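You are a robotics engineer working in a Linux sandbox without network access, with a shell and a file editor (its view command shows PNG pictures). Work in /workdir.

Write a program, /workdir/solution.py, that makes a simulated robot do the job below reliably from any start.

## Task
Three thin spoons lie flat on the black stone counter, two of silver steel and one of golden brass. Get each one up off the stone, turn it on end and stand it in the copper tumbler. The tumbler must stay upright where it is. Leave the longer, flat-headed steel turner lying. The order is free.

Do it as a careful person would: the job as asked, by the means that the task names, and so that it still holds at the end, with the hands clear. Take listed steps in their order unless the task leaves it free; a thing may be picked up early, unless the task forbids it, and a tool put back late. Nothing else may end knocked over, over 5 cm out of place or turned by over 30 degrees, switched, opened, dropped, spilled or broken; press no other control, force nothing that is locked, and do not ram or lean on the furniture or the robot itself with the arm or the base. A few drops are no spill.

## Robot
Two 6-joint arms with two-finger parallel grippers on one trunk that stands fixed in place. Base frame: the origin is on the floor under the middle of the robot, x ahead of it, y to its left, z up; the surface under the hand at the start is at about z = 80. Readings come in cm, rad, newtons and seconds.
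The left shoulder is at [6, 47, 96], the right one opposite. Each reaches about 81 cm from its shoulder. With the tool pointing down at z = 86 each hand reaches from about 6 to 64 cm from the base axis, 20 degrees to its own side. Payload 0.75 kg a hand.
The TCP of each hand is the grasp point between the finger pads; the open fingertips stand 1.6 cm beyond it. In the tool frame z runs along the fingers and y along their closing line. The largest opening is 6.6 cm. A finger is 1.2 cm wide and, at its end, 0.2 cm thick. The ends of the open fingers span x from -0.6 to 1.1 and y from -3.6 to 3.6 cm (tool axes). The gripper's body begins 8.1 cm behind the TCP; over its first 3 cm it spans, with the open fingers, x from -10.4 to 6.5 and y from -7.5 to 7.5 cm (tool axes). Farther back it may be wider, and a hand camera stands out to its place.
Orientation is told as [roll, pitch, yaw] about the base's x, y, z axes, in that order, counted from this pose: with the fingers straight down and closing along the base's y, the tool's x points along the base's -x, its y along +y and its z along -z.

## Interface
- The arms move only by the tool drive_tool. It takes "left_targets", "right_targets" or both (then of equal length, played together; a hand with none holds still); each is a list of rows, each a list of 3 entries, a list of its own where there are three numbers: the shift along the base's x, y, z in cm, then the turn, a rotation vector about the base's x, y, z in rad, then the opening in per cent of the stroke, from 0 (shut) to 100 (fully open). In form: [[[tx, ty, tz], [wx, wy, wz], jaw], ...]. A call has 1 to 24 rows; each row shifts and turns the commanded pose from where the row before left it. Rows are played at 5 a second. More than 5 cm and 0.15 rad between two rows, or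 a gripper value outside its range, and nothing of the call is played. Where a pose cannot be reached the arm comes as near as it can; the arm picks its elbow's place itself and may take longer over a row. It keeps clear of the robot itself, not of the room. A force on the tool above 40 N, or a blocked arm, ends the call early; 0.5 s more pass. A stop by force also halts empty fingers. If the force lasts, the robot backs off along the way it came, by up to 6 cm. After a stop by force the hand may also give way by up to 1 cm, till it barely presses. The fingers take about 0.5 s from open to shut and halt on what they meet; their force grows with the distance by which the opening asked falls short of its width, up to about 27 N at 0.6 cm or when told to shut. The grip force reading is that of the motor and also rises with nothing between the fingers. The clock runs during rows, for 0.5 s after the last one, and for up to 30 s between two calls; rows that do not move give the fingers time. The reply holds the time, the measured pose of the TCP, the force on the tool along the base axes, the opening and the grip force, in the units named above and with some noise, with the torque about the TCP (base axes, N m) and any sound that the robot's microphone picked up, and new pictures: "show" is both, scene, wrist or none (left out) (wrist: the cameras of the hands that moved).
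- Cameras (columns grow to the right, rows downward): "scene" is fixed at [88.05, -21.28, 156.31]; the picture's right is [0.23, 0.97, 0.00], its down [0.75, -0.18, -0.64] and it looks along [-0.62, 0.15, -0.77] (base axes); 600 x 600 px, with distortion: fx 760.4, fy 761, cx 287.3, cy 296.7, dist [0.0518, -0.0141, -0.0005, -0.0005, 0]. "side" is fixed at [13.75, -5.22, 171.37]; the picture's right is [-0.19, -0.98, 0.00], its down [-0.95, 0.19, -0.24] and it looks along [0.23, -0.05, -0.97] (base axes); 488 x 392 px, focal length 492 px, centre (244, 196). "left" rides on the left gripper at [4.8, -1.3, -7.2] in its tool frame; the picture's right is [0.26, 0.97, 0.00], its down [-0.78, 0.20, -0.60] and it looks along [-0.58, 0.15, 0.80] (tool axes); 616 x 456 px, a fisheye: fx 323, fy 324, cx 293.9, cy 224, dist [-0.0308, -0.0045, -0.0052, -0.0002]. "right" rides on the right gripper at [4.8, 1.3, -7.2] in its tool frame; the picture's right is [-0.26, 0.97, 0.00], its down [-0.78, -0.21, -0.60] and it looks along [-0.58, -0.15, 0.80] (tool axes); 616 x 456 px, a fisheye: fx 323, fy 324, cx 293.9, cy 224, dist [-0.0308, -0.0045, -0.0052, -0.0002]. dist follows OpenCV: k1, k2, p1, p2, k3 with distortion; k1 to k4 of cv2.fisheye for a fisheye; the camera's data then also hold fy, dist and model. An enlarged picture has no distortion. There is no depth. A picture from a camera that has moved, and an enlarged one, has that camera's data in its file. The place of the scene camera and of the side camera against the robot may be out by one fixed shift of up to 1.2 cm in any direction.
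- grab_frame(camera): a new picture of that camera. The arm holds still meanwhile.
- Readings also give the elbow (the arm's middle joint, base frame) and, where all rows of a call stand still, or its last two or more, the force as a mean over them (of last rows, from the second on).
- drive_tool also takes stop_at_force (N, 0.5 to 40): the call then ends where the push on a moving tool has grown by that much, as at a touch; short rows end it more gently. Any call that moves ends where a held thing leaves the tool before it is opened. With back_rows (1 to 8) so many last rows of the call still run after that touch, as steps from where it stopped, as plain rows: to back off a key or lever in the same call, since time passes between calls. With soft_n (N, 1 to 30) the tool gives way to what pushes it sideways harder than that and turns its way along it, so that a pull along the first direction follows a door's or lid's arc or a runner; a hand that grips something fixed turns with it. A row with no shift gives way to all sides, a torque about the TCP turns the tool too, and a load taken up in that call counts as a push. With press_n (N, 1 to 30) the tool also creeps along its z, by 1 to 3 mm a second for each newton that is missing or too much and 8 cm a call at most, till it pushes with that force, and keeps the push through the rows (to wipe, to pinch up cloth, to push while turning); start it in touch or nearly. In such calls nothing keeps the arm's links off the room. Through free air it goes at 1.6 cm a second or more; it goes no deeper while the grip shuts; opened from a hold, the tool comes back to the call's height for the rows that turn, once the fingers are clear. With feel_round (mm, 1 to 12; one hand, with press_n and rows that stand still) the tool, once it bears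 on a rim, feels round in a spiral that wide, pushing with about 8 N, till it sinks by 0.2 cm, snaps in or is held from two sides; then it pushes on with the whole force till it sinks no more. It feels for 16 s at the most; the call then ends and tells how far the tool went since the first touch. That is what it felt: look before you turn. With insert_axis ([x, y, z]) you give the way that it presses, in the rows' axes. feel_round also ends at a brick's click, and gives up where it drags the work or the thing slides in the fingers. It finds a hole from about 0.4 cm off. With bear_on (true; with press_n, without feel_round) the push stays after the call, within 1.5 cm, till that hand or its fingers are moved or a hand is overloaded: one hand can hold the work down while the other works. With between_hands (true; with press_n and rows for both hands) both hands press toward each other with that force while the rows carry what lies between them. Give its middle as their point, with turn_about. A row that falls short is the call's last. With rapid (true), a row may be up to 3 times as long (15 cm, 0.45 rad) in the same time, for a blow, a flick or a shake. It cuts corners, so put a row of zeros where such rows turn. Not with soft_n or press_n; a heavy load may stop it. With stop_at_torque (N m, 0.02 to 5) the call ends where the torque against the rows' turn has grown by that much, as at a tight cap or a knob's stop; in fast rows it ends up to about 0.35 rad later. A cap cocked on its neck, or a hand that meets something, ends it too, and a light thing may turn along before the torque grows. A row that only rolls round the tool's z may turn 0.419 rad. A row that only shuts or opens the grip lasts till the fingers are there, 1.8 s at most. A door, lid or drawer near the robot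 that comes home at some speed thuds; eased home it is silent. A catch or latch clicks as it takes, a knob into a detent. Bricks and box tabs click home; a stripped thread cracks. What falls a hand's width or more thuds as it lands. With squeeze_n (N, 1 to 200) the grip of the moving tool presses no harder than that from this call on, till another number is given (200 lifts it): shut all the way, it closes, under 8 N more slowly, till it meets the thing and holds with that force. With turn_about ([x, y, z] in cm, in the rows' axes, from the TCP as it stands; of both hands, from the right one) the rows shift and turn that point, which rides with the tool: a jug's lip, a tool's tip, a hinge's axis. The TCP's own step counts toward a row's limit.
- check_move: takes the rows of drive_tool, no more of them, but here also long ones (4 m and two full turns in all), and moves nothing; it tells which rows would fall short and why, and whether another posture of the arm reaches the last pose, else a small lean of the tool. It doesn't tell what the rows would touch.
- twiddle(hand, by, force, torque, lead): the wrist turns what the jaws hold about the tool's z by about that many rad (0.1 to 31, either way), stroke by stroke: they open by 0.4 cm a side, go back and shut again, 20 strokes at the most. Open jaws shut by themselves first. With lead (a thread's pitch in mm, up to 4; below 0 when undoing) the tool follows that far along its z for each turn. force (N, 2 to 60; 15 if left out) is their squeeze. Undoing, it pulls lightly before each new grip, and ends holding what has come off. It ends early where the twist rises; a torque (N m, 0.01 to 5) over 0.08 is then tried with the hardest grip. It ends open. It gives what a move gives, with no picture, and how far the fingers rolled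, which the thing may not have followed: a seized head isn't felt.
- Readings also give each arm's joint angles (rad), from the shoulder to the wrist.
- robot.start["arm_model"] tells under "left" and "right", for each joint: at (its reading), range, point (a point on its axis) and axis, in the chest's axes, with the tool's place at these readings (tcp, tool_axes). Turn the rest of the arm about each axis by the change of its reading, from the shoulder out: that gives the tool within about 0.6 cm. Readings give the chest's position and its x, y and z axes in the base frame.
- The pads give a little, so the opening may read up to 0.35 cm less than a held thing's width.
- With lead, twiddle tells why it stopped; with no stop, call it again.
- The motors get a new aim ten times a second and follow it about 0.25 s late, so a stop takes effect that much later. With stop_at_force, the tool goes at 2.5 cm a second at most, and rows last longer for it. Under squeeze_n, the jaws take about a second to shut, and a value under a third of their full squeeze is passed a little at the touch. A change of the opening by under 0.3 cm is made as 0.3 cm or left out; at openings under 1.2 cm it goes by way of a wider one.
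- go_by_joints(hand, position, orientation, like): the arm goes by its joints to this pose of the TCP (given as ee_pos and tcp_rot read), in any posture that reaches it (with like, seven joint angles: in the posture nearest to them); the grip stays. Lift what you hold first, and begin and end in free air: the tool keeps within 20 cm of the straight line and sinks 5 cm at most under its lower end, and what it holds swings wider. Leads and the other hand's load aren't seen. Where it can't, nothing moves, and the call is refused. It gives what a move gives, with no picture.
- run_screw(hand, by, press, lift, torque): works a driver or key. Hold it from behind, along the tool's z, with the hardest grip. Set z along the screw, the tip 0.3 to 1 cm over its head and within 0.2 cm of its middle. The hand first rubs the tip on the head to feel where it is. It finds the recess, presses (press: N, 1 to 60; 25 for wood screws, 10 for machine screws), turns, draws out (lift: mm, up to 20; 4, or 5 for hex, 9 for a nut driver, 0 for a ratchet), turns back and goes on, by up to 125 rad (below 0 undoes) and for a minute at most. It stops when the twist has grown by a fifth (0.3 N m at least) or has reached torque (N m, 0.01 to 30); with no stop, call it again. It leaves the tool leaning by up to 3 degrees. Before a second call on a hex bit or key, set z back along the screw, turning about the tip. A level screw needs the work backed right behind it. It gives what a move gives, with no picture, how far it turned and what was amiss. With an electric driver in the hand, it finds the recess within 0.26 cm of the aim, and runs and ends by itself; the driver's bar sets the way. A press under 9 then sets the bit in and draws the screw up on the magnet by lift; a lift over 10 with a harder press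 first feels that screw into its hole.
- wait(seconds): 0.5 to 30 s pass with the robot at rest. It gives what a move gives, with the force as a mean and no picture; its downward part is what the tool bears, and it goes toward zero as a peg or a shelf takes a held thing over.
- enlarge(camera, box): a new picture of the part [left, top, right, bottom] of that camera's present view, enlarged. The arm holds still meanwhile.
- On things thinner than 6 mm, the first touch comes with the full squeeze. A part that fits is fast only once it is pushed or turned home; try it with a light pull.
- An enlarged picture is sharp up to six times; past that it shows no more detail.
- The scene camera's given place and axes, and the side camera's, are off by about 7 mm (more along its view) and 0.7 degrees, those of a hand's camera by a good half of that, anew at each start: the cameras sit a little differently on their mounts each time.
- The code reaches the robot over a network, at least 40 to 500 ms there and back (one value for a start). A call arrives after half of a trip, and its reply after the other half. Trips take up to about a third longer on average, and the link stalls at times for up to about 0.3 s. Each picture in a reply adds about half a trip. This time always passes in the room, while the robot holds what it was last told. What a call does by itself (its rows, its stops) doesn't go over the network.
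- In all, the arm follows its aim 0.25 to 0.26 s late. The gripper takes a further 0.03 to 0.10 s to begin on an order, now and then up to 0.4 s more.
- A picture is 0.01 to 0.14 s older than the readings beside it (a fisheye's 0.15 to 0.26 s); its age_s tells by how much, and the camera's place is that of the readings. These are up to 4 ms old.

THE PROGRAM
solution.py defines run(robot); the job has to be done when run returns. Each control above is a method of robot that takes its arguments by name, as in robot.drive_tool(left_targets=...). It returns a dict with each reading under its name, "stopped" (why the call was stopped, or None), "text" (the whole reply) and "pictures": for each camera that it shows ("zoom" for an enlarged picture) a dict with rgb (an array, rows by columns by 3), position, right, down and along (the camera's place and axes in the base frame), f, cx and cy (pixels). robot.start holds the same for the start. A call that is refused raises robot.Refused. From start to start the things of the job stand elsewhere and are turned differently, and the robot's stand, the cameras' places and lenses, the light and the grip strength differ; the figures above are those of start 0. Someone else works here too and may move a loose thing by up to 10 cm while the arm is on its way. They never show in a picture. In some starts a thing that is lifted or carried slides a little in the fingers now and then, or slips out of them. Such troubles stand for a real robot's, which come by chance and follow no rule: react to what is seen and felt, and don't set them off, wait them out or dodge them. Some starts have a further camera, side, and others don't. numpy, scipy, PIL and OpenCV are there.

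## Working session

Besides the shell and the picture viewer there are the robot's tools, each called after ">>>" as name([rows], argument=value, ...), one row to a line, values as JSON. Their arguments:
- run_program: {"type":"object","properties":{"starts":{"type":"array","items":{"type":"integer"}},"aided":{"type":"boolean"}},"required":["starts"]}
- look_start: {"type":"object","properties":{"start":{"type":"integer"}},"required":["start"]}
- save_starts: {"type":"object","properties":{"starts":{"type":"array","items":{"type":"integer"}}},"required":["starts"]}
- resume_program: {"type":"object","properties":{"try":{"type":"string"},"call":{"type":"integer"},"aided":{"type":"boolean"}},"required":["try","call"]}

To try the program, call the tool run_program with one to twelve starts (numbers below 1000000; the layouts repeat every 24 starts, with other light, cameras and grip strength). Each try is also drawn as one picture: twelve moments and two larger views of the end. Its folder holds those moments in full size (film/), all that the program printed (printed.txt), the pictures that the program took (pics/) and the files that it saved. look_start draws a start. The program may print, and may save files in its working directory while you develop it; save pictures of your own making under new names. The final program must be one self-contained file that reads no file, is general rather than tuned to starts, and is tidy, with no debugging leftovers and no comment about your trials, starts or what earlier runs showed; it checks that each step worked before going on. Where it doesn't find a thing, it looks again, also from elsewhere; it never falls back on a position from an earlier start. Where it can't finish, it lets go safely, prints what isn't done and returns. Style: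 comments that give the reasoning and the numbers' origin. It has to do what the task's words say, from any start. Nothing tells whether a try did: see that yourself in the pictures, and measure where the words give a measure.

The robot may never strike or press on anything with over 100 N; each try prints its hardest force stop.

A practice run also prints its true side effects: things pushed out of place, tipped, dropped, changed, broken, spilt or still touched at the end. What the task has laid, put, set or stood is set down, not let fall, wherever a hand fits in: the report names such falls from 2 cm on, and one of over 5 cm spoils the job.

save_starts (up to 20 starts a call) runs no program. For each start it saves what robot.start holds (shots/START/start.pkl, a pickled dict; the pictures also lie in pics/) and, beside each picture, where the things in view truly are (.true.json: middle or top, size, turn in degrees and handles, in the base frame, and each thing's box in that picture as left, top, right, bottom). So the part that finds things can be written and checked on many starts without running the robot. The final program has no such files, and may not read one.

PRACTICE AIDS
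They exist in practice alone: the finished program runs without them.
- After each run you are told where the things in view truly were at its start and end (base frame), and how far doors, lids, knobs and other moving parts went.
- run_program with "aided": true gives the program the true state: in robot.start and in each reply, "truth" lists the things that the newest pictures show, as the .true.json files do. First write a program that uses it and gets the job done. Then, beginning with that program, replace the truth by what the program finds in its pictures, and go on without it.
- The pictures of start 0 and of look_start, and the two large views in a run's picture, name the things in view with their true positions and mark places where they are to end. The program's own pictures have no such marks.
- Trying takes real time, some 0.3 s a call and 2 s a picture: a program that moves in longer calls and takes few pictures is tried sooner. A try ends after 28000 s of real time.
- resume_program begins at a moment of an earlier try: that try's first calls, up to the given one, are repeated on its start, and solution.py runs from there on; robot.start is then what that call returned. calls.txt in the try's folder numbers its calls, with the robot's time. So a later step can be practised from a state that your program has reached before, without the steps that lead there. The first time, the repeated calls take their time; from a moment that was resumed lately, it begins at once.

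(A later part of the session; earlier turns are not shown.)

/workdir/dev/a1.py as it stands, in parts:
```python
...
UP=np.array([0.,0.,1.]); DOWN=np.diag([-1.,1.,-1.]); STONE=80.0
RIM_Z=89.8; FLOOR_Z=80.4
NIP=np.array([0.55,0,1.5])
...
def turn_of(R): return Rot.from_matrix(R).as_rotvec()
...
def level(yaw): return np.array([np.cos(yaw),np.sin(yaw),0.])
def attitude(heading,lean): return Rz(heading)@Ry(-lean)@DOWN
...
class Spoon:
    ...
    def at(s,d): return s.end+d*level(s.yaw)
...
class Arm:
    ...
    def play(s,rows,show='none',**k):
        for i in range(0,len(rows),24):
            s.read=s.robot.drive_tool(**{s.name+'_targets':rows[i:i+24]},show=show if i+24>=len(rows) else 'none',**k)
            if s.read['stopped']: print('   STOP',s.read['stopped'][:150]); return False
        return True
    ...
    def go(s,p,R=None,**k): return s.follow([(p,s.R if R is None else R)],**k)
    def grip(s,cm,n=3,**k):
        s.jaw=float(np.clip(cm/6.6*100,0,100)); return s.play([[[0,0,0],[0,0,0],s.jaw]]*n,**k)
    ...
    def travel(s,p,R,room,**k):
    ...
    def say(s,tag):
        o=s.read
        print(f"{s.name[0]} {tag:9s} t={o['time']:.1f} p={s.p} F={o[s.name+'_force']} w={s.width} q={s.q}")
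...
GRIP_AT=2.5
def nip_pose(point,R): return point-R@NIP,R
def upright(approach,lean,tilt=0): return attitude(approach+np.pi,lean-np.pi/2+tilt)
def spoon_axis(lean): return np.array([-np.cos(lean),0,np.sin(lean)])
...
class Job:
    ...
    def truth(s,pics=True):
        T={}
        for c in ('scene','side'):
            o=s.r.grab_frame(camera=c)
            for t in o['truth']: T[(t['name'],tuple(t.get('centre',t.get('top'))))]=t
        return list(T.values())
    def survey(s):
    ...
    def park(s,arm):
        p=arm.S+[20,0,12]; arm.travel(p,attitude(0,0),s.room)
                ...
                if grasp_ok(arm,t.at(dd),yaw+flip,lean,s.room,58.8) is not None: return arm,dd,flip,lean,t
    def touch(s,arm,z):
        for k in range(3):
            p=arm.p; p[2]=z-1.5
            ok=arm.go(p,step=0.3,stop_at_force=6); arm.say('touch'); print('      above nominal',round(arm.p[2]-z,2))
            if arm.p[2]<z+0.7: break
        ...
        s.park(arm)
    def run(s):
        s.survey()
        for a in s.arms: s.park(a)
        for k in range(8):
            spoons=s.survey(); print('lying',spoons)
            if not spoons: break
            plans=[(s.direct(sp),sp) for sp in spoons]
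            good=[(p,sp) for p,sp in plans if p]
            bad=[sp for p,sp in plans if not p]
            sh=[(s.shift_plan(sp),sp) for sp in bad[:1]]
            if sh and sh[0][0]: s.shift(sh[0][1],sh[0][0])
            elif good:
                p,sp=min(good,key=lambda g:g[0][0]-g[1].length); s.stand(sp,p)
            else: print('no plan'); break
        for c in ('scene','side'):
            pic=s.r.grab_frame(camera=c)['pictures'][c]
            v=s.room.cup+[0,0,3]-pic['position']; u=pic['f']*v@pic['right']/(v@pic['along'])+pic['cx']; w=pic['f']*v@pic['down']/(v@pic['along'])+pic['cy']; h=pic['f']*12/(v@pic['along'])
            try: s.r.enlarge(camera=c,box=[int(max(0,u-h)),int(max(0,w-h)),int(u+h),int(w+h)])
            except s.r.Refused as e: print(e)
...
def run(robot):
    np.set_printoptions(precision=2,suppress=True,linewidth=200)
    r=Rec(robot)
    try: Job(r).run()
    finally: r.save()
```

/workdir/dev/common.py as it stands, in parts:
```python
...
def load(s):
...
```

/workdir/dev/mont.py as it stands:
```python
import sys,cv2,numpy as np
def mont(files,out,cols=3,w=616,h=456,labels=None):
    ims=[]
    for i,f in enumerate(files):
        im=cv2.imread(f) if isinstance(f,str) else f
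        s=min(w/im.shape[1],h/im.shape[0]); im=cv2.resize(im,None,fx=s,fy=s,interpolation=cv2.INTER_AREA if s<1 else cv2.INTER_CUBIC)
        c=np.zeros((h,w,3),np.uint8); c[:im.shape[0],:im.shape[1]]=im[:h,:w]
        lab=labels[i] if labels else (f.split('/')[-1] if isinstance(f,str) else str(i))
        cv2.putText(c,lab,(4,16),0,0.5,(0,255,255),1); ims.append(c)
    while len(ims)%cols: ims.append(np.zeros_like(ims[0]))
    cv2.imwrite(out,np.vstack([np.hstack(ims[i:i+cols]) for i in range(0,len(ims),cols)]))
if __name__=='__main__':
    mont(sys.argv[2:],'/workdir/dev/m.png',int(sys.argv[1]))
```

```bash
cd /workdir; cut -c1-150 runs/004_start4/printed.txt | sed 's/STOP stopped in row/STOP/; s/(.*//' | head -120
```

```text
  cup [33.8, 2.8, 84.9] 0
lying [Spoon
STAND Spoon
r look      t=11.4 p=[ 49.86 -20.83  87.11] F=[-18.7, -7.9, 2.0] w=3.6 q=[ 0.34  0.63  1.36  0.57  1.2  -1.73]
      err [-0.87 -0.4  -0.61] [-0.    0.03 -0.01]
      err [0.05 0.02 0.33] [ 0.01 -0.    0.  ]
      err [ 0.09  0.03 -0.07] [ 0.  0. -0.]
   STOP 5 
r touch     t=15.4 p=[ 50.8  -20.41  82.6 ] F=[-8.3, -3.6, -2.2] w=3.6 q=[ 0.34  0.73  1.35  0.59  1.12 -1.78]
      above nominal 0.88
   STOP 2 
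r touch     t=16.4 p=[ 50.84 -20.39  82.64] F=[-5.1, -2.2, 0.1] w=3.6 q=[ 0.34  0.73  1.34  0.59  1.12 -1.78]
      above nominal 0.92
   STOP 3 
r touch     t=17.5 p=[ 50.9  -20.38  82.66] F=[-8.4, -2.2, -0.7] w=3.6 q=[ 0.34  0.73  1.34  0.59  1.12 -1.78]
      above nominal 0.94
      err [0.17 0.05 0.94] [-0.    0.01  0.  ]
r press     t=18.9 p=[ 51.   -20.35  82.36] F=[-10.6, -5.4, 6.4] w=3.6 q=[ 0.34  0.74  1.34  0.59  1.11 -1.79]
      err [0.27 0.08 0.64] [-0.  0.  0.]
r shut      t=20.5 p=[ 51.04 -20.33  82.34] F=[-10.6, -5.1, 5.1] w=0.78 q=[ 0.34  0.74  1.34  0.59  1.11 -1.79]
r lift      t=22.3 p=[ 50.63 -20.5   83.02] F=[-3.3, -2.1, -9.2] w=0.78 q=[ 0.34  0.73  1.32  0.57  1.16 -1.75]
      held [48.6, -14.6, 80.9] 106.0 2 [80.6, 81.3] tool [-4.36  0.24  4.93] model [-4.65 -0.    4.5 ]
r back      t=29.6 p=[ 21.94   3.36 109.57] F=[-0.2, 1.0, 4.3] w=0.78 q=[ 1.59  0.49  1.07 -1.03  1.55 -1.6 ]
      held [22.6, 4.6, 104.2] 142.0 89 [95.7, 112.7] tool [-4.22 -1.25  3.38] model [-4.65 -0.    4.5 ]
r over      t=31.7 p=[ 31.22   2.69 106.91] F=[-2.1, -3.2, 3.4] w=0.78 q=[ 1.41  0.54  1.1  -1.05  1.41 -1.6 ]
      held [32.0, 4.0, 101.6] 111.0 90 [93.0, 110.1] tool [-4.2  -1.35  3.32] model [-4.65 -0.    4.5 ]
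   STOP 4 
r in        t=33.1 p=[ 31.74   2.54 106.21] F=[-1.5, -17.0, -7.2] w=0.78 q=[ 1.4   0.54  1.12 -1.06  1.39 -1.59]
      err [-1.28  1.09  2.11] [-0.01 -0.    0.  ]
         brass spoon [ -1.3   1.  100.8] 113.0 90 [92.3, 109.3]
   STOP 3 
r in        t=34.4 p=[ 31.69   2.56 105.89] F=[-1.4, -13.1, -6.2] w=0.78 q=[ 1.4   0.54  1.13 -1.06  1.38 -1.58]
      err [-1.33  1.11  5.29] [-0.01  0.    0.  ]
         brass spoon [ -1.3   1.  100.5] 120.0 90 [92.0, 109.0]
   STOP 3 
r in        t=35.5 p=[ 31.84   2.52 105.69] F=[-0.2, -6.6, -3.6] w=0.78 q=[ 1.4   0.54  1.14 -1.05  1.37 -1.58]
      err [-3.12  1.07  8.47] [-0.01 -0.07  0.  ]
         brass spoon [ -1.2   1.  100.3] 120.0 89 [91.7, 108.8]
   STOP 4 
r in        t=36.9 p=[ 31.94   2.52 105.21] F=[0.2, -4.6, -3.1] w=0.78 q=[ 1.4   0.54  1.14 -1.04  1.36 -1.57]
      err [-4.05  1.07 10.45] [-0.   -0.13  0.  ]
         brass spoon [-1.2  1.1 99.8] 139.0 89 [91.3, 108.3]
  standing brass spoon [ 1.4 -0.9  3.2] 143.0 64 [80.4, 95.9]
lying [Spoon
STAND Spoon
l look      t=54.8 p=[51.38 23.13 87.15] F=[-16.5, 4.4, 1.2] w=3.6 q=[ 0.29  0.59  1.43  0.58  1.1  -1.62]
      err [-0.68  0.48 -0.57] [0.01 0.02 0.  ]
      err [ 0.1  -0.07  0.03] [-0. -0.  0.]
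      err [ 0.31 -0.18  0.34] [-0.01 -0.01  0.  ]
   STOP 12 
l touch     t=60.1 p=[52.46 22.42 81.37] F=[-2.6, 0.5, 0.7] w=3.57 q=[ 0.3   0.71  1.43  0.64  0.97 -1.73]
      above nominal -0.35
      err [ 0.4  -0.23 -0.35] [-0.01 -0.01 -0.  ]
l press     t=61.5 p=[52.66 22.37 81.36] F=[1.6, 0.3, 6.0] w=3.6 q=[ 0.3   0.71  1.43  0.64  0.96 -1.74]
      err [ 0.6  -0.28 -0.36] [-0.01 -0.03 -0.01]
l shut      t=63.1 p=[52.68 22.33 81.34] F=[2.6, 0.6, 8.9] w=0.81 q=[ 0.3   0.71  1.44  0.65  0.95 -1.74]
l lift      t=64.9 p=[51.99 22.59 81.77] F=[-1.8, 0.8, -8.9] w=0.81 q=[ 0.3   0.7   1.43  0.62  1.   -1.7 ]
      held [51.9, 17.5, 80.7] -95.0 2 [80.3, 81.0] tool [-3.87  0.36  3.46] model [-3.78  0.    4.  ]
l back      t=73.0 p=[ 22.01   2.54 107.3 ] F=[0.8, 0.4, 3.3] w=0.78 q=[ 1.59  0.29  1.46 -1.04  1.46 -1.43]
      held [24.3, 3.8, 101.4] 111.0 89 [93.9, 109.0] tool [-3.9  -1.31  4.97] model [-3.78  0.    4.  ]
l over      t=74.9 p=[ 31.23   2.86 104.73] F=[-4.1, 15.8, -2.4] w=0.78 q=[ 1.39  0.35  1.47 -1.08  1.3  -1.45]
      held [33.6, 4.2, 98.9] 95.0 90 [91.4, 106.5] tool [-3.85 -1.29  4.99] model [-3.78  0.    4.  ]
l in        t=76.7 p=[ 31.46   1.6  103.58] F=[-2.5, 16.4, -2.6] w=0.78 q=[ 1.39  0.4   1.43 -1.09  1.29 -1.44]
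      err [ 0.35  0.09 -0.05] [ 0.01 -0.    0.  ]
         brass spoon [ 1.4 -0.9 88.1] 143.0 64 [80.4, 95.9]
         steel spoon [ 0.   0.2 97.8] 86.0 90 [90.2, 105.3]
l in        t=78.9 p=[ 31.23   1.4  100.73] F=[0.4, -3.4, 5.4] w=0.78 q=[ 1.4   0.43  1.49 -1.12  1.25 -1.33]
      err [ 0.12 -0.11  0.6 ] [-0.01 -0.    0.  ]
         brass spoon [ 1.4 -0.9 88.1] 143.0 64 [80.4, 95.9]
         steel spoon [-0.1 -0.1 95. ] 50.0 91 [87.5, 102.5]
l in        t=81.3 p=[31.87  1.3  96.96] F=[-1.2, -0.9, 4.5] w=0.78 q=[ 1.37  0.48  1.5  -1.07  1.19 -1.32]
      err [-0.24 -0.21  0.09] [-0.   -0.01  0.  ]
         brass spoon [ 1.6 -1.  88.2] 138.0 67 [80.2, 96.3]
         steel spoon [ 0.1 -0.1 91.2] 161.0 87 [83.6, 98.7]
l in        t=83.4 p=[33.29  1.75 94.4 ] F=[-2.8, 1.7, 2.8] w=0.78 q=[ 1.32  0.5   1.5  -1.    1.12 -1.37]
      err [ 0.16  0.24 -0.14] [0.   0.01 0.  ]
         brass spoon [ 0.1 -1.8 88.2] 96.0 90 [79.8, 96.6]
         steel spoon [ 0.3  0.1 88.8] -174.0 74 [81.5, 96.1]
  standing brass spoon [ 0.1 -1.8  3.3] 94.0 90 [79.8, 96.6]
  standing steel spoon [1.  1.  2.4] -161.0 65 [80.2, 94.3]
lying [Spoon
STAND Spoon
l look      t=100.1 p=[34.99 31.89 87.93] F=[1.7, 0.1, 6.0] w=3.6 q=[ 0.44 -0.01  2.24  0.1   0.74 -0.41]
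      err [-0.27  0.25  0.21] [-0.01 -0.    0.01]
      err [-0.06 -0.22  0.21] [-0. -0. -0.]
      err [-0.12 -0.01 -0.02] [ 0.    0.01 -0.  ]
   STOP 9 
l touch     t=105.0 p=[35.21 31.67 81.78] F=[0.8, -0.8, 3.2] w=3.6 q=[ 0.45  0.16  2.29  0.11  0.53 -0.43]
      above nominal 0.06
      err [-0.05  0.03  0.06] [0.   0.01 0.  ]
l press     t=106.4 p=[35.23 31.68 81.77] F=[-2.2, -0.5, 16.4] w=3.57 q=[ 0.45  0.16  2.29  0.12  0.53 -0.43]
      err [-0.03  0.04  0.05] [-0.    0.    0.01]
l shut      t=108.0 p=[35.41 31.76 81.74] F=[-1.7, 3.7, 8.7] w=0.81 q=[ 0.45  0.16  2.29  0.1   0.52 -0.42]
l lift      t=109.8 p=[34.82 31.84 83.48] F=[-0.4, 2.2, -10.5] w=0.81 q=[ 0.45  0.12  2.27  0.09  0.62 -0.4 ]
      held [38.5, 28.8, 82.0] -42.0 1 [81.6, 82.3] tool [-4.49  0.43  2.15] model [-4.37  0.    2.37]
l back      t=119.2 p=[ 21.95   2.45 105.06] F=[2.0, 10.7, 0.5] w=0.81 q=[ 1.65  0.4   1.58 -1.34  1.55 -1.17]
      held [23.9, 3.8, 99.5] 170.0 84 [92.0, 107.1] tool [-5.02 -1.29  3.1 ] model [-4.37  0.    2.37]
l over      t=121.0 p=[ 31.63   2.88 104.73] F=[-1.5, -3.5, 5.2] w=0.81 q=[ 1.44  0.41  1.6  -1.47  1.38 -1.14]
      held [33.9, 4.2, 99.3] -171.0 87 [91.7, 106.8] tool [-4.94 -1.35  3.18] model [-4.37  0.    2.37]
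   STOP 3 
l in        t=122.4 p=[ 31.56   2.68 103.97] F=[-1.2, 2.8, -1.7] w=0.81 q=[ 1.44  0.43  1.6  -1.47  1.38 -1.14]
      err [1.33 1.23 0.75] [0.01 0.   0.  ]
         steel spoon [ 0.   1.4 98.5] 172.0 87 [91.0, 106.0]
         brass spoon [ 0.1 -1.8 88.2] 94.0 90 [79.8, 96.6]
         steel spoon [ 1.   1.  87.3] -161.0 65 [80.2, 94.3]
l in        t=125.2 p=[ 30.54   1.76 100.45] F=[1.5, 5.3, 2.7] w=0.81 q=[ 1.46  0.5   1.61 -1.48  1.39 -1.04]
      err [0.31 0.31 0.73] [-0.01  0.   -0.  ]
         steel spoon [-1.   0.4 95.1] -168.0 87 [87.6, 102.6]
         brass spoon [ 0.1 -1.8 88.2] 94.0 90 [79.8, 96.6]
         steel spoon [ 1.   1.  87.3] -161.0 65 [80.2, 94.3]
   STOP 7 
l in        t=127.1 p=[30.7   1.66 98.19] F=[0.9, 4.3, -3.2] w=0.81 q=[ 1.46  0.54  1.61 -1.45  1.36 -1.03]
      err [-0.5   0.21  1.73] [ 0.01 -0.04 -0.  ]
         steel spoon [-1.   0.4 92.8] 174.0 85 [85.3, 100.3]
         brass spoon [ 0.1 -1.8 88.2] 94.0 90 [79.8, 96.6]
         steel spoon [ 1.   1.  87.3] -161.0 65 [80.2, 94.3]
   STOP 5 
l in        t=128.8 p=[31.07  1.69 97.3 ] F=[0.2, 5.9, -2.0] w=0.81 q=[ 1.44  0.54  1.6  -1.41  1.32 -1.05]
      err [-1.11  0.24  3.18] [ 0.01 -0.06  0.  ]
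         steel spoon [-0.9  0.4 91.9] 180.0 82 [84.4, 99.3]
```

```bash
cd /workdir; ls runs/004_start4/pics | grep png | tr '\n' ' '; cd runs/004_start4/pics; python3 /workdir/dev/mont.py 2 *zoom.png ../../004_start3/pics/*zoom.png
```

```text
000_left.png 000_right.png 000_scene.png 000_side.png 001_scene.png 002_side.png 006_scene.png 007_side.png 008_right.png 011_right.png 015_right.png 017_right.png 018_right.png 022_right.png 022_scene.png 023_right.png 023_scene.png 024_side.png 025_right.png 026_right.png 027_right.png 030_right.png 032_right.png 036_scene.png 037_side.png 038_left.png 041_left.png 043_left.png 045_left.png 046_left.png 050_left.png 050_scene.png 051_left.png 051_scene.png 052_side.png 053_left.png 054_left.png 055_left.png 057_left.png 058_left.png 061_left.png 065_scene.png 066_side.png 067_left.png 069_left.png 072_left.png 073_left.png 074_left.png 079_left.png 079_scene.png 080_left.png 080_scene.png 081_side.png 082_left.png 083_left.png 084_left.png 085_left.png 087_left.png 089_left.png 093_scene.png 094_side.png 095_scene.png 096_zoom.png 097_side.png 098_zoom.png 
```

View /workdir/dev/m.png

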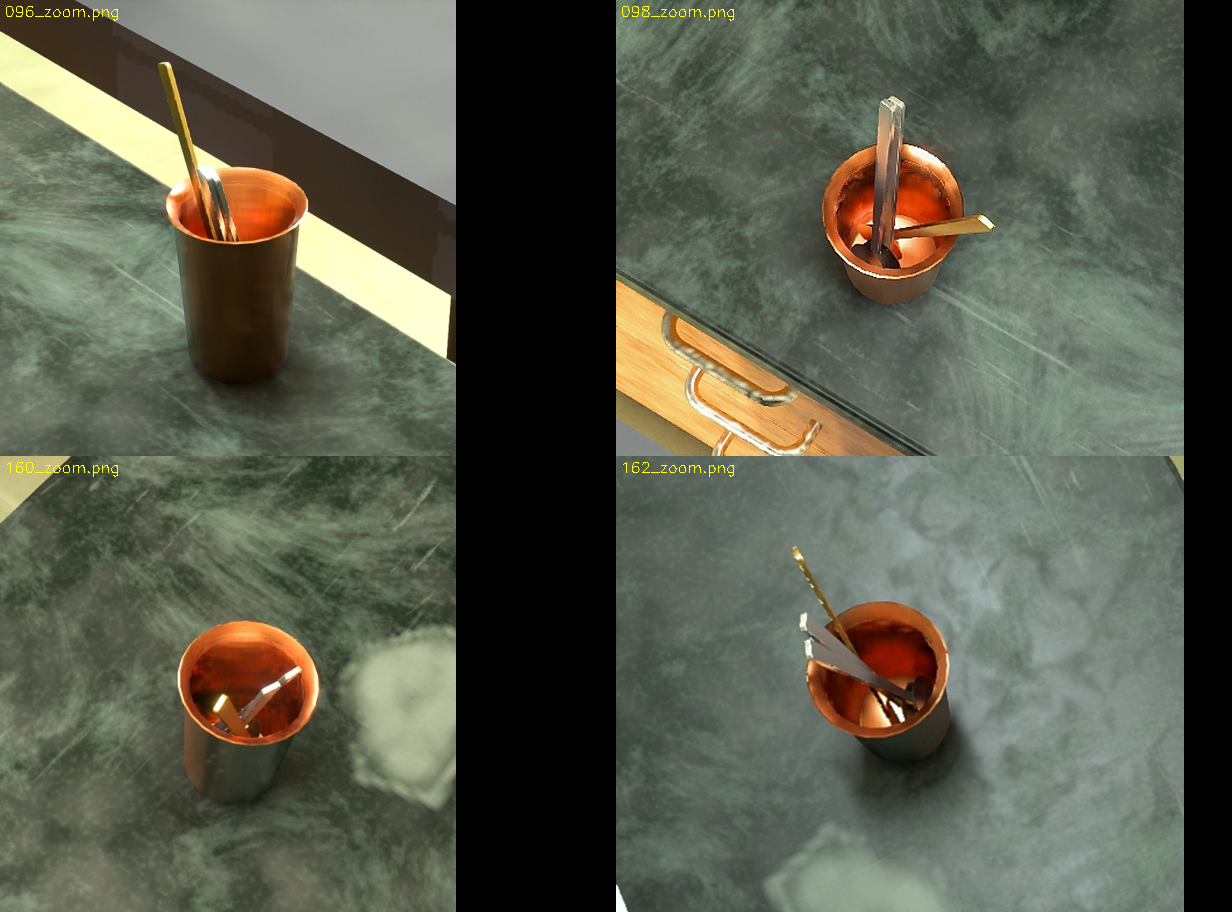

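```bash
cd /workdir/runs/004_start4/pics; python3 /workdir/dev/mont.py 3 038_left.png 041_left.png 045_left.png 050_left.png 051_left.png 055_left.png 057_left.png 058_left.png 061_left.png 079_left.png 080_left.png 089_left.png
```

```text
(no output)
```

View /workdir/dev/m.png

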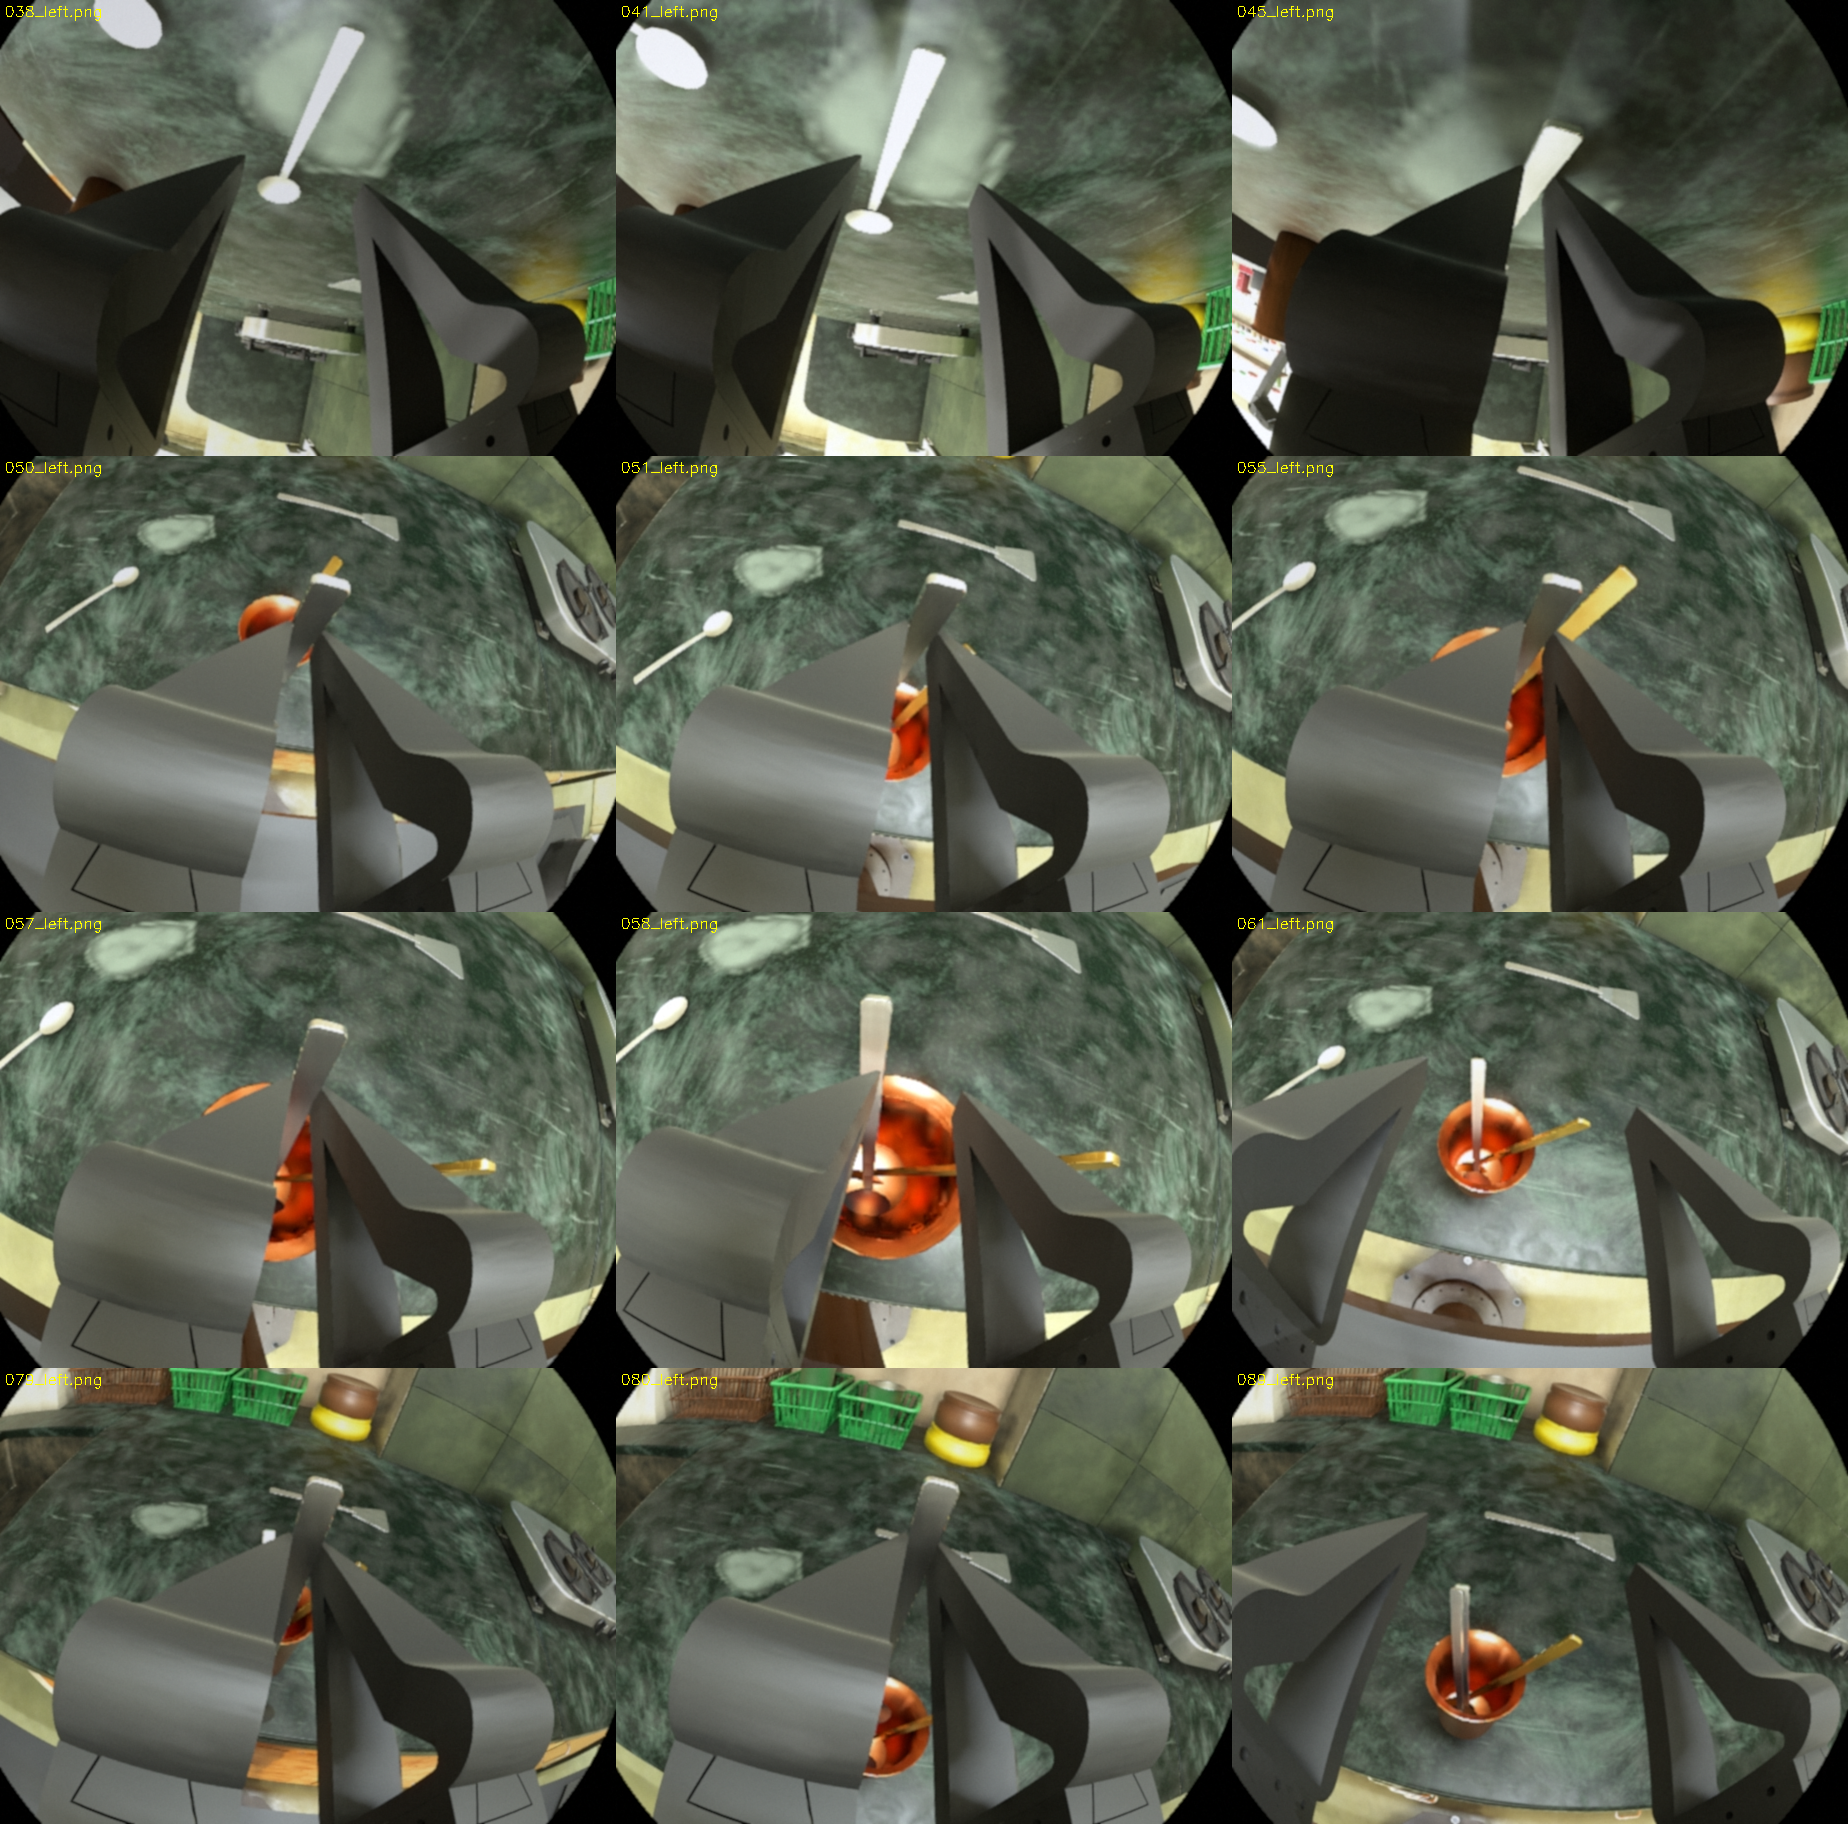

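```bash
cd /workdir; python3 - <<'E'
s=open('dev/a1.py').read()
a=s.index('    def touch(s,arm,z):'); b=s.index('    def run(s):')
s=s[:a]+'''    def tag(s,name,arm,**k): s.r.log.append(('tag',dict(name=name,arm=arm.name,**k),arm.read))
    def touch(s,arm,z,**k):
        arm.play([[[0,0,0],[0,0,0],arm.jaw]]*10,press_n=3,insert_axis=[0,0,-1],**k); arm.say('press'); print('      above nominal',round(arm.p[2]-z,2))
    def pick(s,arm,sp,d,heading,lean):
        R=attitude(heading,lean); arm.jaw=55
        p,_=nip_pose(sp.at(d),R); info=dict(end=sp.end,yaw=sp.yaw,length=sp.length,d=d,heading=heading,lean=lean)
        arm.travel(p+6*UP,R,s.room,still=1,show='wrist'); arm.say('look'); s.tag('look',arm,**info)
        arm.go(p+3*UP,R,still=1,step=1.5)
        arm.go(p+1.5*UP,R,still=1,step=1,show='wrist'); print('      err',arm.p-p-1.5*UP,turn_of(arm.R@R.T)); s.tag('near',arm,**info)
        for t in arm.read['truth']:
            if 'spoon' in t['name'] and 1<np.linalg.norm(t['centre']-sp.at(sp.length/2))<11 and t['centre'][2]<81 and all(np.linalg.norm(t['centre']-o.at(o.length/2))>1 for o in s.flat):
                print('MOVED',t); arm.go(arm.p+6*UP); return False
        s.touch(arm,p[2],show='wrist'); print('      err',arm.p-p,turn_of(arm.R@R.T)); s.tag('touch',arm,**info)
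        arm.grip(0,4,show='wrist'); arm.say('shut'); s.tag('shut',arm,**info)
        arm.go(arm.p+5*UP,step=1,still=1,show='wrist'); arm.say('lift'); s.tag('lift',arm,**info)
        a=R.T@level(sp.yaw)
        arm.load=NIP+np.outer(np.linspace(-d,sp.length-d,6),a)
        s.held(arm)
        return arm.width>0.3
    def held(s,arm):
        for t in arm.read.get('truth',[]):
            if 'spoon' in t['name'] and t['centre'][2]>80.5 and np.linalg.norm(t['centre']-arm.p)<9.5 and (t['centre'][2]>90 or t['tilt']<45):
                print('      held',t['centre'],t['yaw'],t['tilt'],t['foot_top_z'],'tool',arm.R.T@(t['centre']-arm.p),'model',arm.load.mean(0)); return t
    def shift(s,sp,plan):
        arm,d,flip,lean,t=plan; print('SHIFT',sp,arm.name,d,flip,np.degrees(lean),t)
        if s.pick(arm,sp,d,sp.yaw+flip,lean):
            R=attitude(t.yaw+flip,lean); p,_=nip_pose(t.at(d),R)
            arm.travel(p+3*UP,R,s.room,show='wrist'); arm.say('moved'); s.tag('moved',arm); s.held(arm)
            s.touch(arm,p[2])
        arm.grip(3); arm.load=np.zeros((0,3))
        arm.go(arm.p+6*UP,step=1.5)
        s.park(arm)
    def stand(s,sp,plan):
        _,arm,lean,a=plan; print('STAND',sp,arm.name,np.degrees(lean),np.degrees(a))
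        if s.approach is None: s.approach=a
        tip=NIP+(sp.length-GRIP_AT)*spoon_axis(lean); cup=s.room.cup*[1,1,0]; e=level(a)
        def pose(foot,z,tilt=0):
            R=upright(a,lean,tilt); return cup+foot*e+z*UP-R@tip,R
        arm.jaw=100
        arm.travel(*pose(-5,RIM_Z+5),s.room); arm.go(*pose(-0.5,RIM_Z+2.5),step=2); arm.go(*pose(-0.5,RIM_Z+2),step=2,still=1,show='wrist'); s.tag('teach',arm,a=a,lean=lean)
        if not s.pick(arm,sp,GRIP_AT,sp.yaw,lean):
            arm.grip(3); arm.load=np.zeros((0,3)); s.park(arm); return
        arm.travel(*pose(-5,RIM_Z+5),s.room,still=1,show='wrist'); arm.say('back'); s.held(arm); s.tag('back',arm)
        arm.go(*pose(-0.5,RIM_Z+2.5),step=2); arm.go(*pose(-0.5,RIM_Z+2),step=2,still=1,show='both'); arm.say('over'); t=s.held(arm); s.tag('over',arm)
        if arm.width<0.3:
            print('LOST'); arm.grip(3); arm.load=np.zeros((0,3)); s.park(arm); return
        for u in arm.read['truth']:
            if u['name']=='copper tumbler': cup=np.array(u['centre'])*[1,1,0]
        if t:
            off=arm.R.T@(t['centre']-arm.p)-arm.load.mean(0); tip+=off
        foot=[-0.7,-1.0,-1.0][s.room.inside]; tilt=0.2; low=[0.6,1.2,1.6][s.room.inside]
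        for f,z,tl in ((-0.7,RIM_Z+1,0),(-0.8,RIM_Z-2,0),(foot,FLOOR_Z+4,tilt/2),(foot,FLOOR_Z+low,tilt)):
            p,R=pose(f,z,tl)
            arm.go(p,R,step=0.6,swing=0.03,still=1,show='wrist'); arm.say('in'); print('      err',arm.p-p,turn_of(arm.R@R.T)); s.tag('in',arm)
            for t in arm.read['truth']:
                if ('spoon' in t['name'] and t['centre'][2]>81) or t['name']=='copper tumbler': print('        ',t['name'],np.array(t['centre'])-cup,t['yaw'],t['tilt'],t['foot_top_z'])
        arm.grip(2.5,4,show='wrist'); arm.load=np.zeros((0,3)); s.room.inside+=1; s.tag('open',arm)
        arm.go(arm.p-3*e+7*UP,step=1.5); arm.jaw=100
        arm.go(*pose(-0.5,RIM_Z+2),still=1,show='wrist'); s.tag('after',arm)
        s.park(arm)
'''+s[b:]
s=s.replace("""        for c in ('scene','side'):
            o=s.r.grab_frame(camera=c)""","""        for c in [c for c in ('scene','side') if c in s.r.start['pictures']]:
            o=s.r.grab_frame(camera=c)""")
s=s.replace("""        for c in ('scene','side'):
            pic=s.r.grab_frame(camera=c)['pictures'][c]""","""        for c in ('scene',):
            pic=s.r.start['pictures'][c]""")
s=s.replace("        s.survey()\n        for a in s.arms: s.park(a)","        s.room.cup=np.array([t for t in s.r.start['truth'] if t['name']=='copper tumbler'][0]['centre'])\n        for a in s.arms: s.park(a)")
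s=s.replace("print('   STOP',s.read['stopped'][:150])","print('   STOP',s.read['stopped'][:250])")
open('dev/a2.py','w').write(s)
E
cp dev/a2.py solution.py
```

```text
(no output)
```

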